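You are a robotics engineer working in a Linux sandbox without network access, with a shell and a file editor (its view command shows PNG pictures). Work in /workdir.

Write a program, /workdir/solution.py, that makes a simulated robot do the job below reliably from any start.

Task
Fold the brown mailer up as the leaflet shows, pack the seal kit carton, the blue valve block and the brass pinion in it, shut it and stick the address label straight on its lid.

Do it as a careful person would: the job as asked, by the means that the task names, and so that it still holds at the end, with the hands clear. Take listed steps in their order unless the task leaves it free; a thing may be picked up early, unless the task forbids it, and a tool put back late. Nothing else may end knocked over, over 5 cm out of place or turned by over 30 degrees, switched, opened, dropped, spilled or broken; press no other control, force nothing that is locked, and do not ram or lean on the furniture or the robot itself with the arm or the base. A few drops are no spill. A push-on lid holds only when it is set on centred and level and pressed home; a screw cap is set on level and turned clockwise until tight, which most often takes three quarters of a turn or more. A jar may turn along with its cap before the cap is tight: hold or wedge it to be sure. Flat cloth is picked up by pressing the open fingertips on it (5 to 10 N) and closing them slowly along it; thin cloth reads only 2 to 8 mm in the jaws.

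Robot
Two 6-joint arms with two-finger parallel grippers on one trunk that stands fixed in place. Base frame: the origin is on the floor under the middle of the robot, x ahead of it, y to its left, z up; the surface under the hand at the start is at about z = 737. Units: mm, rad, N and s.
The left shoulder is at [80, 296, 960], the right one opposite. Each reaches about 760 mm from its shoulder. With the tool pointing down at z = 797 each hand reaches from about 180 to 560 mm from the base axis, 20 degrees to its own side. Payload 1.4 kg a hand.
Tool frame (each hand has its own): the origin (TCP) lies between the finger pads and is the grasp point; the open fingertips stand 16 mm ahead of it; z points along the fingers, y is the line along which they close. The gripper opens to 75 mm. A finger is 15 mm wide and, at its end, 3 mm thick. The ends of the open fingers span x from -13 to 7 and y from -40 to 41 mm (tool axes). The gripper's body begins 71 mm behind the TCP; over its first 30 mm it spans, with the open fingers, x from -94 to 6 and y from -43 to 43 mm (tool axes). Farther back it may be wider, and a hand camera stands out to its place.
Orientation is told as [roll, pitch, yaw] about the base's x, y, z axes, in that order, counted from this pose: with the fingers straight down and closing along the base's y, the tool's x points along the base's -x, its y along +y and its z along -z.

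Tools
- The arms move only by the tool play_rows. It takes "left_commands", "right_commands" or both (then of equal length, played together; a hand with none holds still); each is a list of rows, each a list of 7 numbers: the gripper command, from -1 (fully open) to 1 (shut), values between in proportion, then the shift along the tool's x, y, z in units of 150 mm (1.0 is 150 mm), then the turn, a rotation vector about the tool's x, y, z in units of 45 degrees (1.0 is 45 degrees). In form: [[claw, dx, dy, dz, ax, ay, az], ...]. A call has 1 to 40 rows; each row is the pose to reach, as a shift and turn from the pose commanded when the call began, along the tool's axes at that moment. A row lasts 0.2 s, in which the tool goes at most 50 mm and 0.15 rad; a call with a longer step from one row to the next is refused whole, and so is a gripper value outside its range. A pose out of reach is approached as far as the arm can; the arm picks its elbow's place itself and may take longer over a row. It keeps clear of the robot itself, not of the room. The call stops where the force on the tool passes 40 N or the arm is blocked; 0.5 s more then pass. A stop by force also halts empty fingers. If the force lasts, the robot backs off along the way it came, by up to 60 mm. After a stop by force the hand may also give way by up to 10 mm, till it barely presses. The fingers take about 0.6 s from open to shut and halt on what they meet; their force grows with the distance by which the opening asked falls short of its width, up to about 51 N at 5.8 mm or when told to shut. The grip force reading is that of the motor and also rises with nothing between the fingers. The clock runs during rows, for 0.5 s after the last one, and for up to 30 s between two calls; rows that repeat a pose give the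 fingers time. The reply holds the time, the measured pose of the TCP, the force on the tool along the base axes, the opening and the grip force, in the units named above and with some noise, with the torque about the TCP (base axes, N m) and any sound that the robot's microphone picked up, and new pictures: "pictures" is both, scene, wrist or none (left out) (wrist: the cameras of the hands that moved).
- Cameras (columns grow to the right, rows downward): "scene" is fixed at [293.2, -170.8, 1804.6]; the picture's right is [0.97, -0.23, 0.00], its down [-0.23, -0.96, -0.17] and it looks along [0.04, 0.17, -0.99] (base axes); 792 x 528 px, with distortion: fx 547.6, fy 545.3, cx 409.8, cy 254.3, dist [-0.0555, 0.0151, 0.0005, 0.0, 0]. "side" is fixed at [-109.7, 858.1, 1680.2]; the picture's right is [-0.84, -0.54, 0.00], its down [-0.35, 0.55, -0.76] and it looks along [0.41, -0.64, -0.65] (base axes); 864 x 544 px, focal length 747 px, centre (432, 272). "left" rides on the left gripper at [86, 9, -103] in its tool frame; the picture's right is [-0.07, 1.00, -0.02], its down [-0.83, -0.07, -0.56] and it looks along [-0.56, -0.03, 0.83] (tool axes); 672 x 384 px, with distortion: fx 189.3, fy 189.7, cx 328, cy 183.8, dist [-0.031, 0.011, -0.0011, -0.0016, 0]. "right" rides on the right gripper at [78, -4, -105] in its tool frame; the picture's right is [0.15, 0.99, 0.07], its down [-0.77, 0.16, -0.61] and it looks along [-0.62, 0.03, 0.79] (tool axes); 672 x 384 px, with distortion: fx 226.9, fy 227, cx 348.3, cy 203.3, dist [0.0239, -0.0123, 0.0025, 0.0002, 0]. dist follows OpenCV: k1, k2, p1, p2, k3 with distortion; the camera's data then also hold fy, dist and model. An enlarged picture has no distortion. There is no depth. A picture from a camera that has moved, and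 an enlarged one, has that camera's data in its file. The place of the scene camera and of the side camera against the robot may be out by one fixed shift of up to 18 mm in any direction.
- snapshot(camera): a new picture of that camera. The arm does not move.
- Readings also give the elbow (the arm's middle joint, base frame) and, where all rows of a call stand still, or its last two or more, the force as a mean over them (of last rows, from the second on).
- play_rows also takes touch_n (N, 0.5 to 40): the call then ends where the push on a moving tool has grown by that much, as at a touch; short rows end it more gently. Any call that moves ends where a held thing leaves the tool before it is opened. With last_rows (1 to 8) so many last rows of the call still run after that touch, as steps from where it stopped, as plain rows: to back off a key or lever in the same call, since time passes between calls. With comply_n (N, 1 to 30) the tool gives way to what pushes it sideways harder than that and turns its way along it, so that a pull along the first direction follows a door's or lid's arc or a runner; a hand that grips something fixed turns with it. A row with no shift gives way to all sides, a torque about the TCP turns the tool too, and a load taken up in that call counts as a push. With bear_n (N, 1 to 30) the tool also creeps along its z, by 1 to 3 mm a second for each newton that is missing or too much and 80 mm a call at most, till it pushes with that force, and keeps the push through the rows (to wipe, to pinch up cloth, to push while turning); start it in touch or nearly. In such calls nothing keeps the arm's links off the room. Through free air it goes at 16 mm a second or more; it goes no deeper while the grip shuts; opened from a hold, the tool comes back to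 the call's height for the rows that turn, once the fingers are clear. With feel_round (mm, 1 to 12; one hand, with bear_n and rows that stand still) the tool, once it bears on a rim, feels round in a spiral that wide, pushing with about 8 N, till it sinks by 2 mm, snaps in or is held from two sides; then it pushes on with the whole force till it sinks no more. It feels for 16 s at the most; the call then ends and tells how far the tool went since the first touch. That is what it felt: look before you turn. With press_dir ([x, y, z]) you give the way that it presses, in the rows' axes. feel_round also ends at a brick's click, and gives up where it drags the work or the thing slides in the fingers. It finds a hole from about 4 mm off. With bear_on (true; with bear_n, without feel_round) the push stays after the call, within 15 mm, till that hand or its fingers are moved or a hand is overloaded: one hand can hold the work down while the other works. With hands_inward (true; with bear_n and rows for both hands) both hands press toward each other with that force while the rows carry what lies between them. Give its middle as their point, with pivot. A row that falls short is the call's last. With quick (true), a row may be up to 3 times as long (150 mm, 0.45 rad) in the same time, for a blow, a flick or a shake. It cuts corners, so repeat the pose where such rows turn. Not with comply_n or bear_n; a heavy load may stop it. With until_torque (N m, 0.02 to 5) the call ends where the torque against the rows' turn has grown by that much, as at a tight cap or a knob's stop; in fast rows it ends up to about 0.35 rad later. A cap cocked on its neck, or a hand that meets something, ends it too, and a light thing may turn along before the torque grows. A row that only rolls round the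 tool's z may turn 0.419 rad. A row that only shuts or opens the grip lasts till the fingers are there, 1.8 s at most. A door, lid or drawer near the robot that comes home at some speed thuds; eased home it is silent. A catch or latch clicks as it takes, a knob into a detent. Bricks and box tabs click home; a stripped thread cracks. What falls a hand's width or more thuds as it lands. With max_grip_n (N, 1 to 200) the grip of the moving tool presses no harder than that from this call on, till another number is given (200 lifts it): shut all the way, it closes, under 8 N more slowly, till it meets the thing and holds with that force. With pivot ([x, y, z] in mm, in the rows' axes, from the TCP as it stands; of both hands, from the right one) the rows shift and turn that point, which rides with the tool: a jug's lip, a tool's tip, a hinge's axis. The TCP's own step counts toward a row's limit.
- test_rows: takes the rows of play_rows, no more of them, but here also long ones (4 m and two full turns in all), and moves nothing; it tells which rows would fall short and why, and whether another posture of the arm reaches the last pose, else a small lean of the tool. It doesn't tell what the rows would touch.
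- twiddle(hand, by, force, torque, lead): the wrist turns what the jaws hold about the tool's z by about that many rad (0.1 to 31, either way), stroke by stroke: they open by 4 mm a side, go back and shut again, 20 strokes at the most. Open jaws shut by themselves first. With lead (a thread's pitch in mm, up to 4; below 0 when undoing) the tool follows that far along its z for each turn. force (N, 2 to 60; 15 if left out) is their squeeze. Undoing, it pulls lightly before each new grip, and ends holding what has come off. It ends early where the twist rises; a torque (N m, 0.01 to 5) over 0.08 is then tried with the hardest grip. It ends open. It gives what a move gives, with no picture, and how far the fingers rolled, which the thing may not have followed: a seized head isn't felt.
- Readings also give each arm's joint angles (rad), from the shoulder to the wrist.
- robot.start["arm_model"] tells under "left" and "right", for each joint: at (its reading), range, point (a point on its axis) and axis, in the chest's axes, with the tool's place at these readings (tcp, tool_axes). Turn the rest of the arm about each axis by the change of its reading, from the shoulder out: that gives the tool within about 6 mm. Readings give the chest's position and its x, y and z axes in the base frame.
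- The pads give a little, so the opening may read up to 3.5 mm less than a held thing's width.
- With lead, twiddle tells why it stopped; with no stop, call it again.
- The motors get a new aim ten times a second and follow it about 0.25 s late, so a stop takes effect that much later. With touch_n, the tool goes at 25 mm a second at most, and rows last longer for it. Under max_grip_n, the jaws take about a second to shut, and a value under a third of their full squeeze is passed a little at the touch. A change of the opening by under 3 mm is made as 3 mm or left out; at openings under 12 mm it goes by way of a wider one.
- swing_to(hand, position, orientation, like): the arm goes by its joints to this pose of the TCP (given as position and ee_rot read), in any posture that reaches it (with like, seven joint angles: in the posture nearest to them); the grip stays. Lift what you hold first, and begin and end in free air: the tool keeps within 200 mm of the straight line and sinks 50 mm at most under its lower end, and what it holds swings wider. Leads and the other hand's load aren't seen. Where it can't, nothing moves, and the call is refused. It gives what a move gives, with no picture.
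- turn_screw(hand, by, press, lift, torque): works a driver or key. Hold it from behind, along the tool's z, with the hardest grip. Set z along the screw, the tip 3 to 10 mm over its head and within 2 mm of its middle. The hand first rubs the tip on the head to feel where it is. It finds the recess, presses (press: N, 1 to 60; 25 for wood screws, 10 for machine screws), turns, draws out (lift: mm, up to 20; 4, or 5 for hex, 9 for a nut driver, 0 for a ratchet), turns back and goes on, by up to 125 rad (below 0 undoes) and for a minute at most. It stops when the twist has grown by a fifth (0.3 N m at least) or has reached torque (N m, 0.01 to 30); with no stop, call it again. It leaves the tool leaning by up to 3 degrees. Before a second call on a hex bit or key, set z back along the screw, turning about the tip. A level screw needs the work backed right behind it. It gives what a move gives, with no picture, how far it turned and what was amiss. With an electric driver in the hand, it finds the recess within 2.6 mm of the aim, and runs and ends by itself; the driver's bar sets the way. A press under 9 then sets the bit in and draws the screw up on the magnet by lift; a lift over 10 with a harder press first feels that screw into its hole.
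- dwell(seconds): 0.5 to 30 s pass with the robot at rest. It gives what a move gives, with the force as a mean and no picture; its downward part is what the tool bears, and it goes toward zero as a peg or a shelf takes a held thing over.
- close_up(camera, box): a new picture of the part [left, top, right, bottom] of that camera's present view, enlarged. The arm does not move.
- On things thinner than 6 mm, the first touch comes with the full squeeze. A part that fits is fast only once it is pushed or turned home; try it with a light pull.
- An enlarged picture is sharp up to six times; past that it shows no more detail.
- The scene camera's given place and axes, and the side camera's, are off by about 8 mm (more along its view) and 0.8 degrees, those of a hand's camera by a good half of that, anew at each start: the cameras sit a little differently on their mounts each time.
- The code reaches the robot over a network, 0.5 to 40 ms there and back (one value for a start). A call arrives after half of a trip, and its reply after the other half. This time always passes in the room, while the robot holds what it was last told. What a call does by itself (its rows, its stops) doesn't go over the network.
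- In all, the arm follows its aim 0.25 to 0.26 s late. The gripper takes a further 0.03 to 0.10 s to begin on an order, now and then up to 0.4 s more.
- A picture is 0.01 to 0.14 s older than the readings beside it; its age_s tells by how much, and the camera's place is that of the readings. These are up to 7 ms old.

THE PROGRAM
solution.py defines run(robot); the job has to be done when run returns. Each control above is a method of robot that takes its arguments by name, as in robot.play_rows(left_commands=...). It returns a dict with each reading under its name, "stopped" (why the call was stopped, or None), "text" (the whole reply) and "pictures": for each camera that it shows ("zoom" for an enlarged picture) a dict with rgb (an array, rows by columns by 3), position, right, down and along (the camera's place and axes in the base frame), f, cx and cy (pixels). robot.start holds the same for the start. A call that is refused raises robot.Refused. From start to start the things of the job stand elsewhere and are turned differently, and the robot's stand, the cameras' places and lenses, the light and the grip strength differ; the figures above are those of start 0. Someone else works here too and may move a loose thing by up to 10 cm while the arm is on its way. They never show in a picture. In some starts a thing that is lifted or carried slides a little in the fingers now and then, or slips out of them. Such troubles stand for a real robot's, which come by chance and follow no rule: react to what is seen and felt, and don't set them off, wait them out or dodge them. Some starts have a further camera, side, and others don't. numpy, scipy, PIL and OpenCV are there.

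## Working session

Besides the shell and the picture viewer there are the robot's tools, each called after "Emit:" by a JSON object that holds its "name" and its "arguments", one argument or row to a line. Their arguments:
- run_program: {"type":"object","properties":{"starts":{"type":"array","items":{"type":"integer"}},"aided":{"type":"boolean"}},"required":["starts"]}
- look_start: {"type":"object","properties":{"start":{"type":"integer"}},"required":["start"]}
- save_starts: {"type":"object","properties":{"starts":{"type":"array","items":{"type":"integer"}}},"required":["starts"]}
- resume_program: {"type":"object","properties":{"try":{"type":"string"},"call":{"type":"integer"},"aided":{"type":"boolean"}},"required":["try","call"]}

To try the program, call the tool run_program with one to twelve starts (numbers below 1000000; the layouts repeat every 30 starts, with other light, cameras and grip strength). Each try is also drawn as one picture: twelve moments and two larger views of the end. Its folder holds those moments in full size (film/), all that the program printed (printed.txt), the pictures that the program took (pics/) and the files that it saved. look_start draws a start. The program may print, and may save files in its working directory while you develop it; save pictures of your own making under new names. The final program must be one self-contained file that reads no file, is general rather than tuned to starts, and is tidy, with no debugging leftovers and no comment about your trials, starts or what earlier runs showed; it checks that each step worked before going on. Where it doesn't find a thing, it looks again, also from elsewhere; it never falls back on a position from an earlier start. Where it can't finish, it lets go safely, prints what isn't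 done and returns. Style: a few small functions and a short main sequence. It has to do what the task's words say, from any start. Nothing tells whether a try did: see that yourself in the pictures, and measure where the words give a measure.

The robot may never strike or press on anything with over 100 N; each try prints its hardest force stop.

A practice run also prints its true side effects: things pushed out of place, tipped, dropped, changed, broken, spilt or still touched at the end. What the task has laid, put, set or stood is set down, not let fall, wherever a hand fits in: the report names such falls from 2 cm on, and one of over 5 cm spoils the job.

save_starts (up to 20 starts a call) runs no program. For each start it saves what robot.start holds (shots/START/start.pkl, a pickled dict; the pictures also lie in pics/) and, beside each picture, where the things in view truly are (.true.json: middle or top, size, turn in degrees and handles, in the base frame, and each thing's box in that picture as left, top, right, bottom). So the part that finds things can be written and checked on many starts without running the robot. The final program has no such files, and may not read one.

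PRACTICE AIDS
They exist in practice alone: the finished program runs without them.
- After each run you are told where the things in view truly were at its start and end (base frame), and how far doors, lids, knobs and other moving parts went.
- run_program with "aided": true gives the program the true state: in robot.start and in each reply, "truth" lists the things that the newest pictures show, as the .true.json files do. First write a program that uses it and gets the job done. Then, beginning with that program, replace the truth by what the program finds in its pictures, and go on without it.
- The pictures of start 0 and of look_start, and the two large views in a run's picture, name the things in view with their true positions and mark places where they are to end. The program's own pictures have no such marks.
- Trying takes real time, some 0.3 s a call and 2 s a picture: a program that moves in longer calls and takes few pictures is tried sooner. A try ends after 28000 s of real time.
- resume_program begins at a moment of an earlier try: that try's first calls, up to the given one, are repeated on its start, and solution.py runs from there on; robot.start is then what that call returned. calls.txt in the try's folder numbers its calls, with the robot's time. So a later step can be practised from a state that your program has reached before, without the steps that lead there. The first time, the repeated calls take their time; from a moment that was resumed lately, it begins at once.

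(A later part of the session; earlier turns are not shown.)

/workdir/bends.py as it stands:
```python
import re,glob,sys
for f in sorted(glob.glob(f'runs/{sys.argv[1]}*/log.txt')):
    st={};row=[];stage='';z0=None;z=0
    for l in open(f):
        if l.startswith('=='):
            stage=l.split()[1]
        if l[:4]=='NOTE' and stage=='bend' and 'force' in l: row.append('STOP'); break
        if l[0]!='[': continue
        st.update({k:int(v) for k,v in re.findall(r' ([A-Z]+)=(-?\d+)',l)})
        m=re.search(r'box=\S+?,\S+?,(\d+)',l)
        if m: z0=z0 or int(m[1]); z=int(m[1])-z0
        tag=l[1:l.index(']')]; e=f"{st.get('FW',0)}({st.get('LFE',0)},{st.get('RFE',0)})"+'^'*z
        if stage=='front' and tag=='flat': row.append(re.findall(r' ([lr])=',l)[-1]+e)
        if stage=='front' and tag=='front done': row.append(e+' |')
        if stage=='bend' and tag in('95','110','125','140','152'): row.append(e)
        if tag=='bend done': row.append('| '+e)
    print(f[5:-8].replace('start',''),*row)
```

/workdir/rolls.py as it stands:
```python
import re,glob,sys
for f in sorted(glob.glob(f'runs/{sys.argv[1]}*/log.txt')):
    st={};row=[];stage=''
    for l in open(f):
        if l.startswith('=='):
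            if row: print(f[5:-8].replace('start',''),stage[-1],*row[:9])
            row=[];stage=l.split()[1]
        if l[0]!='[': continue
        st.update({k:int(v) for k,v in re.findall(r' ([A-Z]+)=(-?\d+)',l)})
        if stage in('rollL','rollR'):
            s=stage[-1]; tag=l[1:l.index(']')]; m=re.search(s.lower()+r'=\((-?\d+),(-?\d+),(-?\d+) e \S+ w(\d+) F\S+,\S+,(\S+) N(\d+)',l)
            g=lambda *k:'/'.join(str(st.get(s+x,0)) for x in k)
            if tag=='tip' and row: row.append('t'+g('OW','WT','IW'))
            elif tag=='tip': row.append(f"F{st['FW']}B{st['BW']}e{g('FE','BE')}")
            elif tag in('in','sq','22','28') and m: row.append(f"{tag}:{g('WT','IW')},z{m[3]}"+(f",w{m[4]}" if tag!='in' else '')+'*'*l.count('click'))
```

Emit:
{"name": "run_program", "arguments": {
  "starts": [0,18,19,20,22,23,25,26,27,28,29,38],
  "aided": true
}}

```text
start 0: the program ran to its end; ended at 787 s after 486 calls; force stops 0; side effects: none; picture: runs/086_start0/film.png
truly, at the start (base frame, mm): brown mailer middle [382.0, 15.0, 739.0], turned -96.0 degrees; seal kit carton middle [328.0, 345.0, 746.0], turned 45.0 degrees; brown mailer inside top [386.0, 15.0, 740.0], turned -96.0 degrees; blue valve block middle [481.0, 296.0, 745.0], turned -13.0 degrees; brass pinion middle [250.0, 260.0, 745.0], turned 61.0 degrees; address label middle [371.0, -345.0, 812.0], turned -84.0 degrees; label feeder middle [406.0, -342.0, 775.0], turned -84.0 degrees; brown mailer left front ear middle [297.0, 161.0, 739.0], turned to -0.0 degrees (shut 90.0, open 0.0); brown mailer left inner wall middle [408.0, 238.0, 739.0], turned to 0.0 degrees (shut 90.0, open 0.0); brown mailer left wall top middle [403.0, 199.0, 739.0], turned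 to 0.0 degrees (shut 90.0, open 0.0); brown mailer left outer wall middle [399.0, 160.0, 739.0], turned to 0.0 degrees (shut 90.0, open 0.0); brown mailer right inner wall middle [357.0, -207.0, 739.0], turned to 0.0 degrees (shut 90.0, open 0.0); brown mailer right wall top middle [362.0, -168.0, 739.0], turned to 0.0 degrees (shut 90.0, open 0.0); brown mailer front wall middle [280.0, 27.0, 739.0], turned to 0.0 degrees (shut 90.0, open 0.0); brown mailer left back ear middle [499.0, 138.0, 739.0], turned to 0.0 degrees (shut 90.0, open 0.0); brown mailer right outer wall middle [366.0, -129.0, 739.0], turned to -0.0 degrees (shut 90.0, open 0.0)
truly, at the end (base frame, mm): brown mailer middle [436.0, 22.0, 739.0], turned -80.0 degrees; seal kit carton middle [445.0, -21.0, 749.0], turned 9.0 degrees; brown mailer inside top [440.0, 23.0, 740.0], turned -80.0 degrees; blue valve block middle [429.0, 76.0, 748.0], turned 11.0 degrees; brass pinion middle [429.0, 32.0, 748.0], turned -4.0 degrees; address label middle [438.0, 18.0, 811.0], turned -80.0 degrees
truly, parts that move: brown mailer left front ear turns from 90 (shut) to 0 (open) degrees: -0 at the start, -27.4 to 157.8 on the way, 89.6 at the end; brown mailer left inner wall turns from 90 (shut) to 0 (open) degrees: 0 at the start, -1.1 to 110.6 on the way, 98.4 at the end; brown mailer left wall top turns from 90 (shut) to 0 (open) degrees: 0 at the start, -1.6 to 98.5 on the way, 81 at the end; brown mailer left outer wall turns from 90 (shut) to 0 (open) degrees: 0 at the start, -6.5 to 90.2 on the way, 89.7 at the end; brown mailer right inner wall turns from 90 (shut) to 0 (open) degrees: 0 at the start, -0.8 to 105.1 on the way, 89.9 at the end; brown mailer right wall top turns from 90 (shut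) to 0 (open) degrees: 0 at the start, -1.2 to 98 on the way, 89.5 at the end; brown mailer front wall turns from 90 (shut) to 0 (open) degrees: 0 at the start, 0 to 147 on the way, 89.3 at the end; brown mailer left back ear turns from 90 (shut) to 0 (open) degrees: 0 at the start, 0 to 158.4 on the way, 89.6 at the end

start 18: the program ran to its end; ended at 816 s after 516 calls; force stops 0; side effects: none; picture: runs/086_start18/film.png
truly, at the start (base frame, mm): brown mailer middle [471.0, -160.0, 739.0], turned -14.0 degrees; seal kit carton middle [484.0, 259.0, 746.0], turned 49.0 degrees; brown mailer inside top [472.0, -156.0, 741.0], turned -14.0 degrees; blue valve block middle [345.0, 196.0, 746.0], turned -17.0 degrees; brass pinion middle [588.0, 262.0, 746.0], turned -21.0 degrees; address label middle [443.0, -501.0, 813.0], turned -132.0 degrees; brown mailer left front ear middle [316.0, -226.0, 739.0], turned to -0.0 degrees (shut 90.0, open 0.0); brown mailer left lid wing middle [399.0, 69.0, 739.0], turned to 0.0 degrees (shut 90.0, open 0.0); brown mailer front wall middle [447.0, -259.0, 739.0], turned to 0.0 degrees (shut 90.0, open 0.0); brown mailer left back ear middle [364.0, -29.0, 739.0], turned to 0.0 degrees (shut 90.0, open 0.0); brown mailer left outer wall middle [331.0, -125.0, 739.0], turned to -0.0 degrees (shut 90.0, open 0.0); brown mailer left wall top middle [292.0, -116.0, 739.0], turned to 0.0 degrees (shut 90.0, open 0.0); brown mailer left inner wall middle [254.0, -106.0, 739.0], turned to 0.0 degrees (shut 90.0, open 0.0); brown mailer lid middle [520.0, 39.0, 739.0], turned to 0.0 degrees (shut 90.0, open 0.0); brown mailer right front ear middle [579.0, -290.0, 739.0], turned to -0.0 degrees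 (shut 90.0, open 0.0); brown mailer back wall middle [496.0, -59.0, 739.0], turned to -0.0 degrees (shut 90.0, open 0.0)
truly, at the end (base frame, mm): brown mailer middle [380.0, 3.0, 739.0], turned -98.0 degrees; seal kit carton middle [373.0, -42.0, 749.0], turned -6.0 degrees; brown mailer inside top [384.0, 3.0, 741.0], turned -98.0 degrees; blue valve block middle [389.0, 54.0, 749.0], turned -10.0 degrees; brass pinion middle [377.0, 11.0, 749.0], turned -109.0 degrees; address label middle [378.0, 0.0, 812.0], turned -98.0 degrees
truly, parts that move: brown mailer left front ear turns from 90 (shut) to 0 (open) degrees: -0 at the start, -37.3 to 158 on the way, 89.6 at the end; brown mailer left lid wing turns from 90 (shut) to 0 (open) degrees: 0 at the start, 0 to 172 on the way, 103.1 at the end; brown mailer front wall turns from 90 (shut) to 0 (open) degrees: 0 at the start, 0 to 149.1 on the way, 89.3 at the end; brown mailer left back ear turns from 90 (shut) to 0 (open) degrees: 0 at the start, 0 to 156.3 on the way, 89.6 at the end; brown mailer left outer wall turns from 90 (shut) to 0 (open) degrees: -0 at the start, -5.9 to 90.1 on the way, 89.7 at the end; brown mailer left wall top turns from 90 (shut) to 0 (open) degrees: 0 at the start, -1.3 to 93.7 on the way, 80.1 at the end; brown mailer left inner wall turns from 90 (shut) to 0 (open) degrees: 0 at the start, -0.7 to 109.7 on the way, 99.3 at the end; brown mailer lid turns from 90 (shut) to 0 (open) degrees: 0 at the start, -3.6 to 91.1 on the way, 91.1 at the end

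start 19: the program ran to its end; ended at 889 s after 547 calls; force stops 0; side effects: none; picture: runs/086_start19/film.png
truly, at the start (base frame, mm): brown mailer middle [264.0, -83.0, 737.0], turned -96.0 degrees; seal kit carton middle [299.0, 236.0, 743.0], turned 71.0 degrees; brown mailer inside top [267.0, -83.0, 738.0], turned -96.0 degrees; blue valve block middle [414.0, 262.0, 743.0], turned 177.0 degrees; brass pinion middle [572.0, 254.0, 743.0], turned 87.0 degrees; address label middle [385.0, -507.0, 810.0], turned -71.0 degrees; brown mailer left inner wall middle [289.0, 140.0, 737.0], turned to 0.0 degrees (shut 90.0, open 0.0); brown mailer left wall top middle [284.0, 101.0, 737.0], turned to 0.0 degrees (shut 90.0, open 0.0); brown mailer left outer wall middle [280.0, 61.0, 737.0], turned to 0.0 degrees (shut 90.0, open 0.0); brown mailer left back ear middle [380.0, 40.0, 737.0], turned to 0.0 degrees (shut 90.0, open 0.0); brown mailer front wall middle [161.0, -71.0, 737.0], turned to 0.0 degrees (shut 90.0, open 0.0); brown mailer back wall middle [366.0, -94.0, 737.0], turned to -0.0 degrees (shut 90.0, open 0.0); brown mailer right outer wall middle [247.0, -227.0, 737.0], turned to -0.0 degrees (shut 90.0, open 0.0); brown mailer left lid wing middle [481.0, 18.0, 737.0], turned to 0.0 degrees (shut 90.0, open 0.0); brown mailer right front ear middle [147.0, -206.0, 737.0], turned to -0.0 degrees (shut 90.0, open 0.0); brown mailer right back ear middle [349.0, -228.0, 737.0], turned to 0.0 degrees (shut 90.0, open 0.0)
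truly, at the end (base frame, mm): brown mailer middle [463.0, 14.0, 737.0], turned -73.0 degrees; seal kit carton middle [479.0, -24.0, 746.0], turned 17.0 degrees; brown mailer inside top [467.0, 15.0, 738.0], turned -73.0 degrees; blue valve block middle [443.0, 66.0, 746.0], turned -162.0 degrees; brass pinion middle [459.0, 22.0, 746.0], turned 67.0 degrees; address label middle [467.0, 6.0, 809.0], turned -73.0 degrees
truly, parts that move: brown mailer left inner wall turns from 90 (shut) to 0 (open) degrees: 0 at the start, -0.8 to 110.5 on the way, 100.6 at the end; brown mailer left wall top turns from 90 (shut) to 0 (open) degrees: 0 at the start, -1.1 to 86.2 on the way, 78.7 at the end; brown mailer left outer wall turns from 90 (shut) to 0 (open) degrees: 0 at the start, -5.3 to 90.3 on the way, 89.7 at the end; brown mailer left back ear turns from 90 (shut) to 0 (open) degrees: 0 at the start, 0 to 156.8 on the way, 89.6 at the end; brown mailer front wall turns from 90 (shut) to 0 (open) degrees: 0 at the start, 0 to 146.7 on the way, 89.4 at the end; brown mailer back wall turns from 90 (shut) to 0 (open) degrees: -0 at the start, -0 to 91.1 on the way, 90.7 at the end; brown mailer right outer wall turns from 90 (shut) to 0 (open) degrees: -0 at the start, -6.2 to 90.3 on the way, 89.6 at the end; brown mailer left lid wing turns from 90 (shut) to 0 (open) degrees: 0 at the start, 0 to 172 on the way, 103.1 at the end

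start 20: the program ran to its end; ended at 935 s after 580 calls; force stops 0; side effects: none; picture: runs/086_start20/film.png
truly, at the start (base frame, mm): brown mailer middle [414.0, -131.0, 738.0], turned -103.0 degrees; seal kit carton middle [449.0, 311.0, 745.0], turned 6.0 degrees; brown mailer inside top [418.0, -132.0, 740.0], turned -103.0 degrees; blue valve block middle [613.0, 108.0, 745.0], turned 14.0 degrees; brass pinion middle [464.0, 188.0, 745.0], turned -50.0 degrees; address label middle [426.0, -537.0, 812.0], turned -88.0 degrees; brown mailer right outer wall middle [383.0, -272.0, 738.0], turned to -0.0 degrees (shut 90.0, open 0.0); brown mailer right wall top middle [374.0, -311.0, 738.0], turned to 0.0 degrees (shut 90.0, open 0.0); brown mailer right front ear middle [286.0, -240.0, 738.0], turned to -0.0 degrees (shut 90.0, open 0.0); brown mailer right back ear middle [484.0, -285.0, 738.0], turned to 0.0 degrees (shut 90.0, open 0.0); brown mailer right inner wall middle [365.0, -350.0, 738.0], turned to 0.0 degrees (shut 90.0, open 0.0); brown mailer front wall middle [314.0, -108.0, 738.0], turned to 0.0 degrees (shut 90.0, open 0.0); brown mailer back wall middle [515.0, -153.0, 738.0], turned to -0.0 degrees (shut 90.0, open 0.0); brown mailer right lid wing middle [587.0, -297.0, 738.0], turned to 0.0 degrees (shut 90.0, open 0.0); brown mailer lid middle [614.0, -176.0, 738.0], turned to -0.0 degrees (shut 90.0, open 0.0); brown mailer left outer wall middle [446.0, 11.0, 738.0], turned to 0.0 degrees (shut 90.0, open 0.0)
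truly, at the end (base frame, mm): brown mailer middle [438.0, 1.0, 738.0], turned -74.0 degrees; seal kit carton middle [457.0, -38.0, 748.0], turned 15.0 degrees; brown mailer inside top [442.0, 2.0, 740.0], turned -74.0 degrees; blue valve block middle [434.0, 52.0, 748.0], turned 14.0 degrees; brass pinion middle [434.0, 0.0, 748.0], turned -104.0 degrees; address label middle [438.0, 0.0, 811.0], turned -75.0 degrees
truly, parts that move: brown mailer right outer wall turns from 90 (shut) to 0 (open) degrees: -0 at the start, -7.5 to 90.3 on the way, 89.7 at the end; brown mailer right wall top turns from 90 (shut) to 0 (open) degrees: 0 at the start, -1.8 to 99.4 on the way, 80.6 at the end; brown mailer right front ear turns from 90 (shut) to 0 (open) degrees: -0 at the start, -34.7 to 161.3 on the way, 89.6 at the end; brown mailer right back ear turns from 90 (shut) to 0 (open) degrees: 0 at the start, 0 to 154 on the way, 89.6 at the end; brown mailer right inner wall turns from 90 (shut) to 0 (open) degrees: 0 at the start, -1.2 to 105.5 on the way, 98.8 at the end; brown mailer front wall turns from 90 (shut) to 0 (open) degrees: 0 at the start, 0 to 148.8 on the way, 89.3 at the end; brown mailer back wall turns from 90 (shut) to 0 (open) degrees: -0 at the start, -0 to 91.1 on the way, 91 at the end; brown mailer right lid wing turns from 90 (shut) to 0 (open) degrees: 0 at the start, 0 to 172 on the way, 103.1 at the end

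start 22: the program ran to its end; ended at 734 s after 462 calls; force stops 0; side effects: none; picture: runs/086_start22/film.png
truly, at the start (base frame, mm): brown mailer middle [347.0, -32.0, 747.0], turned -74.0 degrees; seal kit carton middle [377.0, 300.0, 754.0], turned 3.0 degrees; brown mailer inside top [351.0, -31.0, 749.0], turned -74.0 degrees; blue valve block middle [545.0, 286.0, 753.0], turned 140.0 degrees; brass pinion middle [531.0, 369.0, 754.0], turned -157.0 degrees; address label middle [533.0, -412.0, 821.0], turned -88.0 degrees; brown mailer front wall middle [248.0, -60.0, 747.0], turned to 0.0 degrees (shut 90.0, open 0.0); brown mailer right outer wall middle [386.0, -172.0, 747.0], turned to -0.0 degrees (shut 90.0, open 0.0); brown mailer right front ear middle [285.0, -190.0, 747.0], turned to -0.0 degrees (shut 90.0, open 0.0); brown mailer back wall middle [447.0, -5.0, 747.0], turned to -0.0 degrees (shut 90.0, open 0.0); brown mailer right wall top middle [397.0, -210.0, 747.0], turned to 0.0 degrees (shut 90.0, open 0.0); brown mailer right back ear middle [481.0, -135.0, 747.0], turned to 0.0 degrees (shut 90.0, open 0.0); brown mailer left front ear middle [213.0, 71.0, 747.0], turned to -0.0 degrees (shut 90.0, open 0.0); brown mailer left outer wall middle [308.0, 107.0, 747.0], turned to 0.0 degrees (shut 90.0, open 0.0); brown mailer right inner wall middle [407.0, -248.0, 747.0], turned to 0.0 degrees (shut 90.0, open 0.0); brown mailer left back ear middle [409.0, 125.0, 747.0], turned to 0.0 degrees (shut 90.0, open 0.0)
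truly, at the end (base frame, mm): brown mailer middle [407.0, 24.0, 747.0], turned -82.0 degrees; seal kit carton middle [414.0, -18.0, 757.0], turned 8.0 degrees; brown mailer inside top [411.0, 25.0, 749.0], turned -82.0 degrees; blue valve block middle [402.0, 79.0, 756.0], turned -175.0 degrees; brass pinion middle [390.0, 38.0, 757.0], turned -177.0 degrees; address label middle [408.0, 23.0, 820.0], turned -82.0 degrees
truly, parts that move: brown mailer front wall turns from 90 (shut) to 0 (open) degrees: 0 at the start, 0 to 149.3 on the way, 89.3 at the end; brown mailer right outer wall turns from 90 (shut) to 0 (open) degrees: -0 at the start, -7.3 to 90.3 on the way, 89.6 at the end; brown mailer right front ear turns from 90 (shut) to 0 (open) degrees: -0 at the start, -37.8 to 158.8 on the way, 89.6 at the end; brown mailer back wall turns from 90 (shut) to 0 (open) degrees: -0 at the start, -0 to 91.1 on the way, 91 at the end; brown mailer right wall top turns from 90 (shut) to 0 (open) degrees: 0 at the start, -1.6 to 99.5 on the way, 87.7 at the end; brown mailer right back ear turns from 90 (shut) to 0 (open) degrees: 0 at the start, 0 to 157.1 on the way, 89.6 at the end; brown mailer left front ear turns from 90 (shut) to 0 (open) degrees: -0 at the start, -38 to 157.5 on the way, 89.6 at the end; brown mailer left outer wall turns from 90 (shut) to 0 (open) degrees: 0 at the start, -5.9 to 90.2 on the way, 89.7 at the end

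start 23: the program ran to its end; ended at 781 s after 488 calls; force stops 0; side effects: none; picture: runs/086_start23/film.png
truly, at the start (base frame, mm): brown mailer middle [398.0, 85.0, 741.0], turned -74.0 degrees; seal kit carton middle [375.0, 445.0, 748.0], turned -70.0 degrees; brown mailer inside top [402.0, 86.0, 742.0], turned -74.0 degrees; blue valve block middle [726.0, 424.0, 747.0], turned 169.0 degrees; brass pinion middle [438.0, 317.0, 748.0], turned -149.0 degrees; address label middle [338.0, -362.0, 814.0], turned -127.0 degrees; brown mailer left inner wall middle [336.0, 300.0, 741.0], turned to 0.0 degrees (shut 90.0, open 0.0); brown mailer left wall top middle [347.0, 263.0, 741.0], turned to 0.0 degrees (shut 90.0, open 0.0); brown mailer left outer wall middle [358.0, 224.0, 741.0], turned to 0.0 degrees (shut 90.0, open 0.0); brown mailer left front ear middle [263.0, 187.0, 741.0], turned to -0.0 degrees (shut 90.0, open 0.0); brown mailer front wall middle [299.0, 56.0, 741.0], turned to 0.0 degrees (shut 90.0, open 0.0); brown mailer right front ear middle [338.0, -73.0, 741.0], turned to -0.0 degrees (shut 90.0, open 0.0); brown mailer left back ear middle [458.0, 243.0, 741.0], turned to 0.0 degrees (shut 90.0, open 0.0); brown mailer right outer wall middle [438.0, -54.0, 741.0], turned to -0.0 degrees (shut 90.0, open 0.0); brown mailer right wall top middle [449.0, -93.0, 741.0], turned to 0.0 degrees (shut 90.0, open 0.0); brown mailer right inner wall middle [460.0, -130.0, 741.0], turned to 0.0 degrees (shut 90.0, open 0.0)
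truly, at the end (base frame, mm): brown mailer middle [444.0, 21.0, 741.0], turned -85.0 degrees; seal kit carton middle [442.0, -23.0, 751.0], turned 5.0 degrees; blue valve block middle [441.0, 72.0, 750.0], turned -175.0 degrees; brass pinion middle [438.0, 25.0, 751.0], turned 170.0 degrees; address label middle [445.0, 21.0, 813.0], turned -85.0 degrees; label feeder middle [366.0, -383.0, 777.0], turned -127.0 degrees
truly, parts that move: brown mailer left inner wall turns from 90 (shut) to 0 (open) degrees: 0 at the start, -0.9 to 110.4 on the way, 99.5 at the end; brown mailer left wall top turns from 90 (shut) to 0 (open) degrees: 0 at the start, -1.3 to 92.7 on the way, 79.8 at the end; brown mailer left outer wall turns from 90 (shut) to 0 (open) degrees: 0 at the start, -6.2 to 90.2 on the way, 89.7 at the end; brown mailer left front ear turns from 90 (shut) to 0 (open) degrees: -0 at the start, -26.8 to 157.9 on the way, 89.6 at the end; brown mailer front wall turns from 90 (shut) to 0 (open) degrees: 0 at the start, 0 to 146.9 on the way, 89.3 at the end; brown mailer right front ear turns from 90 (shut) to 0 (open) degrees: -0 at the start, -26.1 to 159.6 on the way, 89.6 at the end; brown mailer left back ear turns from 90 (shut) to 0 (open) degrees: 0 at the start, 0 to 157 on the way, 89.6 at the end; brown mailer right outer wall turns from 90 (shut) to 0 (open) degrees: -0 at the start, -7.8 to 90.2 on the way, 89.7 at the end

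start 25: the program ran to its end; ended at 494 s after 308 calls; force stops 0; side effects: none; picture: runs/086_start25/film.png
truly, at the start (base frame, mm): brown mailer middle [455.0, 52.0, 743.0], turned -53.0 degrees; seal kit carton middle [393.0, 482.0, 750.0], turned 174.0 degrees; brown mailer inside top [458.0, 55.0, 744.0], turned -53.0 degrees; blue valve block middle [523.0, 348.0, 749.0], turned -155.0 degrees; brass pinion middle [237.0, 346.0, 749.0], turned -28.0 degrees; address label middle [424.0, -456.0, 816.0], turned -89.0 degrees; brown mailer front wall middle [373.0, -10.0, 743.0], turned to 0.0 degrees (shut 90.0, open 0.0); brown mailer left inner wall middle [320.0, 231.0, 743.0], turned to 0.0 degrees (shut 90.0, open 0.0); brown mailer left wall top middle [343.0, 200.0, 743.0], turned to 0.0 degrees (shut 90.0, open 0.0); brown mailer left front ear middle [292.0, 99.0, 743.0], turned to -0.0 degrees (shut 90.0, open 0.0); brown mailer left outer wall middle [367.0, 168.0, 743.0], turned to 0.0 degrees (shut 90.0, open 0.0); brown mailer left back ear middle [454.0, 221.0, 743.0], turned to 0.0 degrees (shut 90.0, open 0.0); brown mailer right front ear middle [455.0, -117.0, 743.0], turned to -0.0 degrees (shut 90.0, open 0.0); brown mailer left lid wing middle [543.0, 275.0, 743.0], turned to 0.0 degrees (shut 90.0, open 0.0); brown mailer right outer wall middle [542.0, -63.0, 743.0], turned to -0.0 degrees (shut 90.0, open 0.0); brown mailer back wall middle [537.0, 115.0, 743.0], turned to -0.0 degrees (shut 90.0, open 0.0)
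truly, at the end (base frame, mm): brown mailer middle [401.0, -40.0, 772.0], turned -78.0 degrees; seal kit carton middle [393.0, 482.0, 750.0], turned 174.0 degrees; brown mailer inside top [405.0, -39.0, 772.0], turned -78.0 degrees; blue valve block middle [483.0, 442.0, 749.0], turned -162.0 degrees; brass pinion middle [408.0, 394.0, 749.0], turned -66.0 degrees; address label middle [424.0, -456.0, 816.0], turned -89.0 degrees
truly, parts that move: brown mailer front wall turns from 90 (shut) to 0 (open) degrees: 0 at the start, 0 to 149.6 on the way, 87.5 at the end; brown mailer left inner wall turns from 90 (shut) to 0 (open) degrees: 0 at the start, 0 to 109.7 on the way, 99.1 at the end; brown mailer left wall top turns from 90 (shut) to 0 (open) degrees: 0 at the start, -0.1 to 98.4 on the way, 80.3 at the end; brown mailer left front ear turns from 90 (shut) to 0 (open) degrees: -0 at the start, -39.1 to 159.6 on the way, 89.6 at the end; brown mailer left outer wall turns from 90 (shut) to 0 (open) degrees: 0 at the start, -1.3 to 90 on the way, 89.7 at the end; brown mailer left back ear turns from 90 (shut) to 0 (open) degrees: 0 at the start, 0 to 156.6 on the way, 89.3 at the end; brown mailer right front ear turns from 90 (shut) to 0 (open) degrees: -0 at the start, -39.2 to 157.5 on the way, 87.4 at the end; brown mailer left lid wing turns from 90 (shut) to 0 (open) degrees: 0 at the start, 0 to 0.6 on the way, 0.6 at the end

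start 26: the program ran to its end; ended at 896 s after 553 calls; force stops 1, the hardest at 40 N; side effects: none; picture: runs/086_start26/film.png
truly, at the start (base frame, mm): brown mailer middle [433.0, -78.0, 737.0], turned -120.0 degrees; seal kit carton middle [518.0, 272.0, 743.0], turned -140.0 degrees; brown mailer inside top [436.0, -80.0, 738.0], turned -120.0 degrees; blue valve block middle [701.0, 46.0, 743.0], turned -153.0 degrees; brass pinion middle [405.0, 202.0, 744.0], turned -98.0 degrees; address label middle [463.0, -495.0, 810.0], turned -114.0 degrees; brown mailer right front ear middle [277.0, -144.0, 737.0], turned to -0.0 degrees (shut 90.0, open 0.0); brown mailer right outer wall middle [361.0, -204.0, 737.0], turned to -0.0 degrees (shut 90.0, open 0.0); brown mailer front wall middle [344.0, -27.0, 737.0], turned to 0.0 degrees (shut 90.0, open 0.0); brown mailer right wall top middle [341.0, -238.0, 737.0], turned to 0.0 degrees (shut 90.0, open 0.0); brown mailer right inner wall middle [321.0, -272.0, 737.0], turned to 0.0 degrees (shut 90.0, open 0.0); brown mailer right back ear middle [454.0, -246.0, 737.0], turned to 0.0 degrees (shut 90.0, open 0.0); brown mailer back wall middle [522.0, -129.0, 737.0], turned to -0.0 degrees (shut 90.0, open 0.0); brown mailer left front ear middle [412.0, 90.0, 737.0], turned to -0.0 degrees (shut 90.0, open 0.0); brown mailer left outer wall middle [505.0, 48.0, 737.0], turned to 0.0 degrees (shut 90.0, open 0.0); brown mailer right lid wing middle [549.0, -288.0, 737.0], turned to 0.0 degrees (shut 90.0, open 0.0)
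truly, at the end (base frame, mm): brown mailer middle [418.0, 19.0, 737.0], turned -82.0 degrees; seal kit carton middle [428.0, -25.0, 746.0], turned -171.0 degrees; brown mailer inside top [422.0, 20.0, 738.0], turned -82.0 degrees; blue valve block middle [414.0, 70.0, 746.0], turned -172.0 degrees; brass pinion middle [418.0, 22.0, 747.0], turned -172.0 degrees; address label middle [419.0, 14.0, 809.0], turned -81.0 degrees
truly, parts that move: brown mailer right front ear turns from 90 (shut) to 0 (open) degrees: -0 at the start, -29.4 to 158.7 on the way, 89.6 at the end; brown mailer right outer wall turns from 90 (shut) to 0 (open) degrees: -0 at the start, -6.8 to 90.2 on the way, 89.7 at the end; brown mailer front wall turns from 90 (shut) to 0 (open) degrees: 0 at the start, 0 to 148.1 on the way, 89.3 at the end; brown mailer right wall top turns from 90 (shut) to 0 (open) degrees: 0 at the start, -1.5 to 99.2 on the way, 83 at the end; brown mailer right inner wall turns from 90 (shut) to 0 (open) degrees: 0 at the start, -1 to 109.1 on the way, 96.4 at the end; brown mailer right back ear turns from 90 (shut) to 0 (open) degrees: 0 at the start, 0 to 155.6 on the way, 89.6 at the end; brown mailer back wall turns from 90 (shut) to 0 (open) degrees: -0 at the start, -0 to 91.1 on the way, 91 at the end; brown mailer left front ear turns from 90 (shut) to 0 (open) degrees: -0 at the start, -29 to 160.7 on the way, 89.6 at the end

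start 27: the program ran to its end; ended at 802 s after 505 calls; force stops 0; side effects: none; picture: runs/086_start27/film.png
truly, at the start (base frame, mm): brown mailer middle [357.0, -125.0, 750.0], turned -108.0 degrees; seal kit carton middle [558.0, 311.0, 756.0], turned 155.0 degrees; brown mailer inside top [361.0, -127.0, 751.0], turned -108.0 degrees; blue valve block middle [375.0, 172.0, 757.0], turned -75.0 degrees; brass pinion middle [493.0, 224.0, 757.0], turned 25.0 degrees; address label middle [273.0, -517.0, 823.0], turned -86.0 degrees; brown mailer right outer wall middle [311.0, -263.0, 750.0], turned to -0.0 degrees (shut 90.0, open 0.0); brown mailer back wall middle [455.0, -158.0, 750.0], turned to -0.0 degrees (shut 90.0, open 0.0); brown mailer right back ear middle [411.0, -286.0, 750.0], turned to 0.0 degrees (shut 90.0, open 0.0); brown mailer right wall top middle [298.0, -301.0, 750.0], turned to 0.0 degrees (shut 90.0, open 0.0); brown mailer front wall middle [259.0, -93.0, 750.0], turned to 0.0 degrees (shut 90.0, open 0.0); brown mailer right front ear middle [218.0, -221.0, 750.0], turned to -0.0 degrees (shut 90.0, open 0.0); brown mailer right inner wall middle [286.0, -338.0, 750.0], turned to 0.0 degrees (shut 90.0, open 0.0); brown mailer lid middle [551.0, -190.0, 750.0], turned to -0.0 degrees (shut 90.0, open 0.0); brown mailer right lid wing middle [512.0, -309.0, 750.0], turned to 0.0 degrees (shut 90.0, open 0.0); brown mailer left outer wall middle [403.0, 12.0, 750.0], turned to 0.0 degrees (shut 90.0, open 0.0)
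truly, at the end (base frame, mm): brown mailer middle [432.0, 17.0, 750.0], turned -71.0 degrees; seal kit carton middle [444.0, -24.0, 759.0], turned -161.0 degrees; brown mailer inside top [435.0, 18.0, 751.0], turned -71.0 degrees; blue valve block middle [410.0, 65.0, 760.0], turned 19.0 degrees; brass pinion middle [415.0, 7.0, 760.0], turned -58.0 degrees; address label middle [432.0, 10.0, 822.0], turned -70.0 degrees; label feeder middle [308.0, -515.0, 786.0], turned -85.0 degrees
truly, parts that move: brown mailer right outer wall turns from 90 (shut) to 0 (open) degrees: -0 at the start, -5.6 to 90.3 on the way, 89.7 at the end; brown mailer back wall turns from 90 (shut) to 0 (open) degrees: -0 at the start, -0.1 to 91.1 on the way, 91 at the end; brown mailer right back ear turns from 90 (shut) to 0 (open) degrees: 0 at the start, 0 to 155.7 on the way, 89.6 at the end; brown mailer right wall top turns from 90 (shut) to 0 (open) degrees: 0 at the start, -0.9 to 99.2 on the way, 80.4 at the end; brown mailer front wall turns from 90 (shut) to 0 (open) degrees: 0 at the start, 0 to 149.5 on the way, 89.3 at the end; brown mailer right front ear turns from 90 (shut) to 0 (open) degrees: -0 at the start, -38.6 to 157.8 on the way, 89.6 at the end; brown mailer right inner wall turns from 90 (shut) to 0 (open) degrees: 0 at the start, -0.5 to 107.1 on the way, 99 at the end; brown mailer lid turns from 90 (shut) to 0 (open) degrees: -0 at the start, -2.8 to 91.1 on the way, 91 at the end

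start 28: the program ran to its end; ended at 863 s after 529 calls; force stops 0; side effects: none; picture: runs/086_start28/film.png
truly, at the start (base frame, mm): brown mailer middle [322.0, -18.0, 736.0], turned -126.0 degrees; seal kit carton middle [498.0, 336.0, 742.0], turned 21.0 degrees; brown mailer inside top [325.0, -20.0, 737.0], turned -126.0 degrees; blue valve block middle [346.0, 431.0, 743.0], turned -49.0 degrees; brass pinion middle [396.0, 256.0, 742.0], turned 153.0 degrees; address label middle [338.0, -347.0, 809.0], turned -103.0 degrees; brown mailer front wall middle [238.0, 42.0, 736.0], turned to 0.0 degrees (shut 90.0, open 0.0); brown mailer right front ear middle [160.0, -68.0, 736.0], turned to -0.0 degrees (shut 90.0, open 0.0); brown mailer right outer wall middle [237.0, -136.0, 736.0], turned to -0.0 degrees (shut 90.0, open 0.0); brown mailer back wall middle [406.0, -78.0, 736.0], turned to -0.0 degrees (shut 90.0, open 0.0); brown mailer right wall top middle [214.0, -168.0, 736.0], turned to 0.0 degrees (shut 90.0, open 0.0); brown mailer right back ear middle [326.0, -187.0, 736.0], turned to 0.0 degrees (shut 90.0, open 0.0); brown mailer left front ear middle [318.0, 151.0, 736.0], turned to -0.0 degrees (shut 90.0, open 0.0); brown mailer left outer wall middle [406.0, 100.0, 736.0], turned to 0.0 degrees (shut 90.0, open 0.0); brown mailer right inner wall middle [191.0, -200.0, 736.0], turned to 0.0 degrees (shut 90.0, open 0.0); brown mailer left back ear middle [483.0, 33.0, 736.0], turned to 0.0 degrees (shut 90.0, open 0.0)
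truly, at the end (base frame, mm): brown mailer middle [424.0, 8.0, 736.0], turned -92.0 degrees; seal kit carton middle [425.0, -32.0, 745.0], turned -2.0 degrees; brown mailer inside top [428.0, 8.0, 737.0], turned -92.0 degrees; blue valve block middle [425.0, 64.0, 746.0], turned -3.0 degrees; brass pinion middle [422.0, 16.0, 745.0], turned 111.0 degrees; address label middle [421.0, 3.0, 808.0], turned -92.0 degrees
truly, parts that move: brown mailer front wall turns from 90 (shut) to 0 (open) degrees: 0 at the start, 0 to 146.4 on the way, 89.3 at the end; brown mailer right front ear turns from 90 (shut) to 0 (open) degrees: -0 at the start, -26 to 157.4 on the way, 89.6 at the end; brown mailer right outer wall turns from 90 (shut) to 0 (open) degrees: -0 at the start, -6.7 to 90.3 on the way, 89.7 at the end; brown mailer back wall turns from 90 (shut) to 0 (open) degrees: -0 at the start, -0 to 91.1 on the way, 91 at the end; brown mailer right wall top turns from 90 (shut) to 0 (open) degrees: 0 at the start, -1.5 to 99.4 on the way, 80.3 at the end; brown mailer right back ear turns from 90 (shut) to 0 (open) degrees: 0 at the start, 0 to 156.1 on the way, 89.6 at the end; brown mailer left front ear turns from 90 (shut) to 0 (open) degrees: -0 at the start, -25.7 to 160 on the way, 89.6 at the end; brown mailer left outer wall turns from 90 (shut) to 0 (open) degrees: 0 at the start, -6.4 to 90.3 on the way, 89.7 at the end

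start 29: the program ran to its end; ended at 768 s after 482 calls; force stops 0; side effects: none; picture: runs/086_start29/film.png
truly, at the start (base frame, mm): brown mailer middle [333.0, -107.0, 744.0], turned -100.0 degrees; seal kit carton middle [384.0, 313.0, 752.0], turned -161.0 degrees; brown mailer inside top [337.0, -108.0, 746.0], turned -100.0 degrees; blue valve block middle [525.0, 216.0, 751.0], turned 70.0 degrees; brass pinion middle [414.0, 174.0, 751.0], turned -143.0 degrees; address label middle [477.0, -460.0, 818.0], turned -129.0 degrees; brown mailer front wall middle [231.0, -89.0, 744.0], turned to 0.0 degrees (shut 90.0, open 0.0); brown mailer right outer wall middle [308.0, -250.0, 744.0], turned to 0.0 degrees (shut 90.0, open 0.0); brown mailer right front ear middle [209.0, -223.0, 744.0], turned to 0.0 degrees (shut 90.0, open 0.0); brown mailer right wall top middle [301.0, -289.0, 744.0], turned to 0.0 degrees (shut 90.0, open 0.0); brown mailer back wall middle [434.0, -124.0, 744.0], turned to -0.0 degrees (shut 90.0, open 0.0); brown mailer right back ear middle [410.0, -257.0, 744.0], turned to 0.0 degrees (shut 90.0, open 0.0); brown mailer right inner wall middle [295.0, -328.0, 744.0], turned to 0.0 degrees (shut 90.0, open 0.0); brown mailer left front ear middle [255.0, 43.0, 744.0], turned to -0.0 degrees (shut 90.0, open 0.0); brown mailer left outer wall middle [357.0, 36.0, 744.0], turned to 0.0 degrees (shut 90.0, open 0.0); brown mailer left back ear middle [456.0, 9.0, 744.0], turned to 0.0 degrees (shut 90.0, open 0.0)
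truly, at the end (base frame, mm): brown mailer middle [395.0, -10.0, 744.0], turned -84.0 degrees; seal kit carton middle [405.0, -52.0, 755.0], turned -174.0 degrees; brown mailer inside top [399.0, -9.0, 746.0], turned -84.0 degrees; blue valve block middle [395.0, 42.0, 754.0], turned 5.0 degrees; brass pinion middle [398.0, -8.0, 754.0], turned 169.0 degrees; address label middle [400.0, -12.0, 817.0], turned -85.0 degrees
truly, parts that move: brown mailer front wall turns from 90 (shut) to 0 (open) degrees: 0 at the start, 0 to 152 on the way, 89.3 at the end; brown mailer right outer wall turns from 90 (shut) to 0 (open) degrees: 0 at the start, -7.1 to 90.2 on the way, 89.6 at the end; brown mailer right front ear turns from 90 (shut) to 0 (open) degrees: 0 at the start, -47.9 to 158.3 on the way, 89.6 at the end; brown mailer right wall top turns from 90 (shut) to 0 (open) degrees: 0 at the start, -1.7 to 99.2 on the way, 86.7 at the end; brown mailer back wall turns from 90 (shut) to 0 (open) degrees: -0 at the start, -0.1 to 91.1 on the way, 91 at the end; brown mailer right back ear turns from 90 (shut) to 0 (open) degrees: 0 at the start, 0 to 156.4 on the way, 89.6 at the end; brown mailer right inner wall turns from 90 (shut) to 0 (open) degrees: 0 at the start, -1.2 to 108.9 on the way, 92.7 at the end; brown mailer left front ear turns from 90 (shut) to 0 (open) degrees: -0 at the start, -47.9 to 160 on the way, 89.6 at the end

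start 38: the program ran to its end; ended at 800 s after 471 calls; force stops 1, the hardest at 63 N; side effects: none; picture: runs/086_start38/film.png
truly, at the start (base frame, mm): brown mailer middle [347.0, 216.0, 741.0], turned -86.0 degrees; seal kit carton middle [601.0, 447.0, 747.0], turned 86.0 degrees; brown mailer inside top [351.0, 216.0, 742.0], turned -86.0 degrees; blue valve block middle [457.0, 568.0, 747.0], turned -110.0 degrees; brass pinion middle [258.0, 573.0, 747.0], turned 55.0 degrees; address label middle [633.0, -50.0, 814.0], turned -107.0 degrees; brown mailer right front ear middle [255.0, 73.0, 741.0], turned to -0.0 degrees (shut 90.0, open 0.0); brown mailer right outer wall middle [357.0, 71.0, 741.0], turned to -0.0 degrees (shut 90.0, open 0.0); brown mailer right wall top middle [360.0, 31.0, 741.0], turned to 0.0 degrees (shut 90.0, open 0.0); brown mailer right inner wall middle [363.0, -8.0, 741.0], turned to 0.0 degrees (shut 90.0, open 0.0); brown mailer left front ear middle [235.0, 343.0, 741.0], turned to -0.0 degrees (shut 90.0, open 0.0); brown mailer front wall middle [244.0, 208.0, 741.0], turned to 0.0 degrees (shut 90.0, open 0.0); brown mailer left outer wall middle [336.0, 360.0, 741.0], turned to 0.0 degrees (shut 90.0, open 0.0); brown mailer left wall top middle [333.0, 400.0, 741.0], turned to 0.0 degrees (shut 90.0, open 0.0); brown mailer left inner wall middle [330.0, 439.0, 741.0], turned to 0.0 degrees (shut 90.0, open 0.0); brown mailer right back ear middle [458.0, 88.0, 741.0], turned to 0.0 degrees (shut 90.0, open 0.0)
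truly, at the end (base frame, mm): brown mailer middle [421.0, 39.0, 741.0], turned -81.0 degrees; seal kit carton middle [428.0, -6.0, 750.0], turned 8.0 degrees; brown mailer inside top [425.0, 40.0, 742.0], turned -81.0 degrees; blue valve block middle [408.0, 88.0, 750.0], turned -170.0 degrees; brass pinion middle [417.0, 43.0, 750.0], turned -1.0 degrees; address label middle [407.0, 36.0, 813.0], turned -81.0 degrees
truly, parts that move: brown mailer right front ear turns from 90 (shut) to 0 (open) degrees: -0 at the start, -5.1 to 160.5 on the way, 89.6 at the end; brown mailer right outer wall turns from 90 (shut) to 0 (open) degrees: -0 at the start, -4.6 to 90.3 on the way, 89.7 at the end; brown mailer right wall top turns from 90 (shut) to 0 (open) degrees: 0 at the start, -0.9 to 99.2 on the way, 80.6 at the end; brown mailer right inner wall turns from 90 (shut) to 0 (open) degrees: 0 at the start, -0.4 to 111.6 on the way, 98.7 at the end; brown mailer left front ear turns from 90 (shut) to 0 (open) degrees: -0 at the start, -5.5 to 158.3 on the way, 89.6 at the end; brown mailer front wall turns from 90 (shut) to 0 (open) degrees: 0 at the start, 0 to 137.9 on the way, 89.3 at the end; brown mailer left outer wall turns from 90 (shut) to 0 (open) degrees: 0 at the start, -7.9 to 90.4 on the way, 89.7 at the end; brown mailer left wall top turns from 90 (shut) to 0 (open) degrees: 0 at the start, -2 to 84.9 on the way, 81.2 at the end
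```

```bash
cd /workdir && ./sm 086 200; python3 bends.py 086; python3 rolls.py 086
```

```text
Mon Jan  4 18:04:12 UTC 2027
# runs/086_start0: == end call 482, drags 1, lifts 6, presses 2
VERDICT label [ 1.3 -4.3 73.5] 0.0 2 lid [ 1.2 0.8 71.5] LIW=98 LLW=103 LWT=81 RLW=103
# runs/086_start18: == end call 511, drags 5, lifts 6, presses 2
VERDICT label [-1.6 -3.2 74.5] 0.0 2 lid [ 0. 0. 72.5] LIW=99 LLW=103 LWT=80 RIW=99 RLW=103 RWT=80
# runs/086_start19: == end call 543, drags 5, lifts 6, presses 2
VERDICT label [ 1.5 -8.8 73.5] 0.0 2 lid [ 1. -0.3 71.5] LIW=101 LLW=103 LWT=79 RLW=103 RWT=87
# runs/086_start20: == end call 576, drags 3, lifts 6, presses 2
VERDICT label [-0.3 -1. 74.5] -1.0 2 lid [ 0. 0. 72.5] LIW=97 LLW=103 LWT=82 RIW=99 RLW=103 RWT=81
# runs/086_start22: == end call 458, drags 2, lifts 6, presses 2
VERDICT label [ 0.9 -1.1 74.5] 0.0 2 lid [ 0. 0. 72.5] LIW=100 LLW=103 LWT=80 RLW=103
# runs/086_start23: == end call 484, drags 2, lifts 6, presses 2
VERDICT label [ 1. -0.1 73.5] 0.0 2 lid [ 1. -0.1 71.5] LIW=100 LLW=103 LWT=80 RIW=95 RLW=103 RWT=84
# runs/086_start25: == rollL call 263, drags 2, lifts 5, presses 1
RETRY Failed('the mailer is not to be seen as it should be') carry_out:1608 check_folds:632 locate:628
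RETRY Failed('the mailer is not to be seen as it should be') carry_out:1602 locate:628
EXC Failed('the mailer is not to be seen as it should be') carry_out:1602 locate:628
# runs/086_start26: == end call 549, drags 2, lifts 6, presses 2
NOTE 5 12 stopped in row 5 (left hand): the force on the tool passed its limit at 40 N (the readings are from after the stop); the commanded pose is now the mea
RETRY Failed('stopped in row 5 (left hand): the force on the tool passed its limit at 40 N (the readings are from after the stop); the c lay_out:1593 clear_parts:1323 set_aside:1307 draw_near:1285
VERDICT label [ 0.3 -5.1 73.5] 1.0 2 lid [ 1. -0.1 72.5] LIW=98 LLW=103 LWT=81 RIW=96 RLW=103 RWT=83
# runs/086_start27: == end call 501, drags 4, lifts 6, presses 2
VERDICT label [-2.3 -6.6 73.5] 1.0 2 lid [ 0. 0. 71.5] LIW=98 LLW=103 LWT=81 RIW=99 RLW=103 RWT=80
# runs/086_start28: == end call 525, drags 3, lifts 6, presses 3
VERDICT label [-2.8 -5.1 73.5] 0.0 2 lid [ 1. 0. 72.5] LIW=99 LLW=103 LWT=80 RIW=99 RLW=103 RWT=80
# runs/086_start29: == end call 478, drags 2, lifts 6, presses 2
VERDICT label [ 4.8 -2.5 74.5] -1.0 2 lid [ 0. 0. 72.5] LIW=99 LLW=103 LWT=81 RLW=103 RWT=87
# runs/086_start38: == end call 467, drags 1, lifts 6, presses 3
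NOTE 11 14 stopped in row 11 (right hand): the force on the tool passed its limit at 63 N (the readings are from after the stop); the commanded pose is now the m
VERDICT label [-14.3 -0.8 73.5] 0.0 2 lid [ 1. -0.2 72.5] LIW=98 LLW=103 LWT=81 RIW=99 RLW=103 RWT=81
086_0 l0(0,0) 6(8,0) | 101(8,0) 115(8,0) 128(1,0) 135(-1,0) 139(-7,-7) | 84(-5,-10)
086_18 l0(0,0) 6(8,0) | 102(8,0) 113(8,0) 128(1,0) 136(-2,-2) 141(-13,-12) | 86(-16,-17)
086_19 r2(0,0) 7(0,8) | 100(0,8) 110(0,8) 125(0,1) 135(0,1) 138(-5,-4) | 84(-11,-5)
086_20 l2(0,0) 7(8,0) | 102(8,0) 114(8,0) 128(1,0) 136(-1,-2) 140(-12,-10) | 86(-13,-16)
086_22 l0(0,0) 6(8,0) | 103(8,0) 115(8,0) 128(1,0) 136(-2,-3) 142(-15,-13) | 86(-15,-18)
086_23 l0(0,0) 6(8,0) | 100(8,0) 111(8,0) 125(1,0) 135(-1,0) 139(-8,-8) | 84(-5,-11)
086_25 r0(0,0) 6(0,8) | 102(0,8) 115(0,8) 130(0,0) 137(-4,-3) 142(-13,-15) | 86(-18,-16)
086_26 r1(0,0) 7(0,8) | 102(0,8) 115(0,8) 128(0,1) 136(-2,-1) 140(-9,-9) | 85(-12,-7)
086_27 r0(0,0) 6(0,8) | 104(0,8) 117(0,8) 129(0,0) 136(-3,-2) 141(-12,-13) | 86(-18,-16)
086_28 r2(0,0) 7(0,8) | 100(0,8) 110(0,8)^ 124(0,1)^ 135(0,1)^ 137(-5,-4)^ | 84(-10,-4)^
086_29 l0(0,0) 6(8,0) | 103(8,0) 115(8,0) 131(0,0) 138(-4,-4) 143(-17,-16) | 88(-24,-24)
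086_38 r2(0,0) 8(0,8) | 93(0,8) 104(0,8) 114(0,8) 130(0,0) 133(0,0) | 78(-2,4)
086_0 L F84B90e89/88 t26/12/11 in:98/62,z26 sq:69/111,z29,w9 22:81/99,z27,w9**
086_0 R F88B90e88/90 t26/11/10 in:98/62,z25 sq:75/105,z27,w8 22:79/101,z24,w9 28:91/90,z16,w9**
086_18 L F84B90e88/88 t24/13/12 in:94/67,z26 sq:70/110,z29,w9 22:80/100,z28,w9**
086_18 R F87B90e88/90 t26/11/10 in:100/60,z27 sq:74/106,z31,w9 22:80/100,z29,w9**
086_19 L F84B88e87/87 t24/12/12 in:86/77,z22 sq:70/110,z24,w8 22:76/104,z20,w9 28:78/102,z21,w9
086_19 R F87B90e86/86 t27/11/10 in:99/60,z27 sq:76/105,z30,w8 22:87/93,z14,w10**
086_20 L F84B88e87/88 t25/12/11 in:99/60,z26 sq:76/104,z29,w9 22:81/99,z16,w10**
086_20 R F88B88e89/90 t23/12/11 in:99/59,z28 sq:75/106,z34,w9 22:80/100,z27,w9**
086_22 L F84B88e88/87 t24/12/11 in:88/74,z25 sq:70/110,z27,w9 22:82/99,z17,w10**
086_22 R F88B88e86/90 t26/11/10 in:100/60,z26 sq:74/107,z28,w8 22:88/92,z17,w9**
086_23 L F84B88e88/87 t24/14/13 in:93/68,z26 sq:70/110,z29,w9 22:80/100,z26,w9**
086_23 R F87B88e89/89 t24/12/11 in:99/62,z27 sq:72/108,z30,w8 22:85/96,z17,w9**
086_26 L F83B88e89/88 t24/12/13 in:99/61,z25 sq:77/103,z29,w9 22:80/100,z27,w9**
086_26 R F87B88e89/90 t26/12/11 in:99/60,z27 sq:71/109,z29,w8 22:73/107,z24,w9 28:83/97,z16,w9**
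086_27 L F84B88e88/88 t22/12/11 in:98/60,z29 sq:73/107,z33,w9 22:80/100,z30,w9**
086_27 R F87B88e88/86 t26/11/10 in:99/58,z30 sq:73/107,z34,w9 22:80/100,z30,w9**
086_28 L F82B88e88/87 t23/13/12 in:89/73,z25 sq:70/110,z28,w9 22:82/98,z19,w10**
086_28 R F88B90e86/90 t24/12/11 in:99/60,z27 sq:78/93,z33,w16 in:78/93,z16 sq:76/105,z18,w8 22:80/100,z19,w9**
086_29 L F84B90e88/87 t24/12/11 in:98/63,z28 sq:71/110,z31,w9 22:80/100,z27,w9**
086_29 R F88B90e90/91 t26/11/10 in:99/61,z25 sq:71/109,z27,w8 22:87/93,z17,w10**
086_38 L F79B91e89/88 t24/12/11 in:45/105,z43 sq:50/118,z48,w15 in:48/111,z30 sq:56/124,z34,w8 22:60/120,z19,w9 28:67/113,z18,w9
086_38 R F87B86e87/87 t23/14/12 in:99/61,z27 sq:68/112,z30,w8 22:71/109,z17,w9 28:82/99,z19,w9**
```

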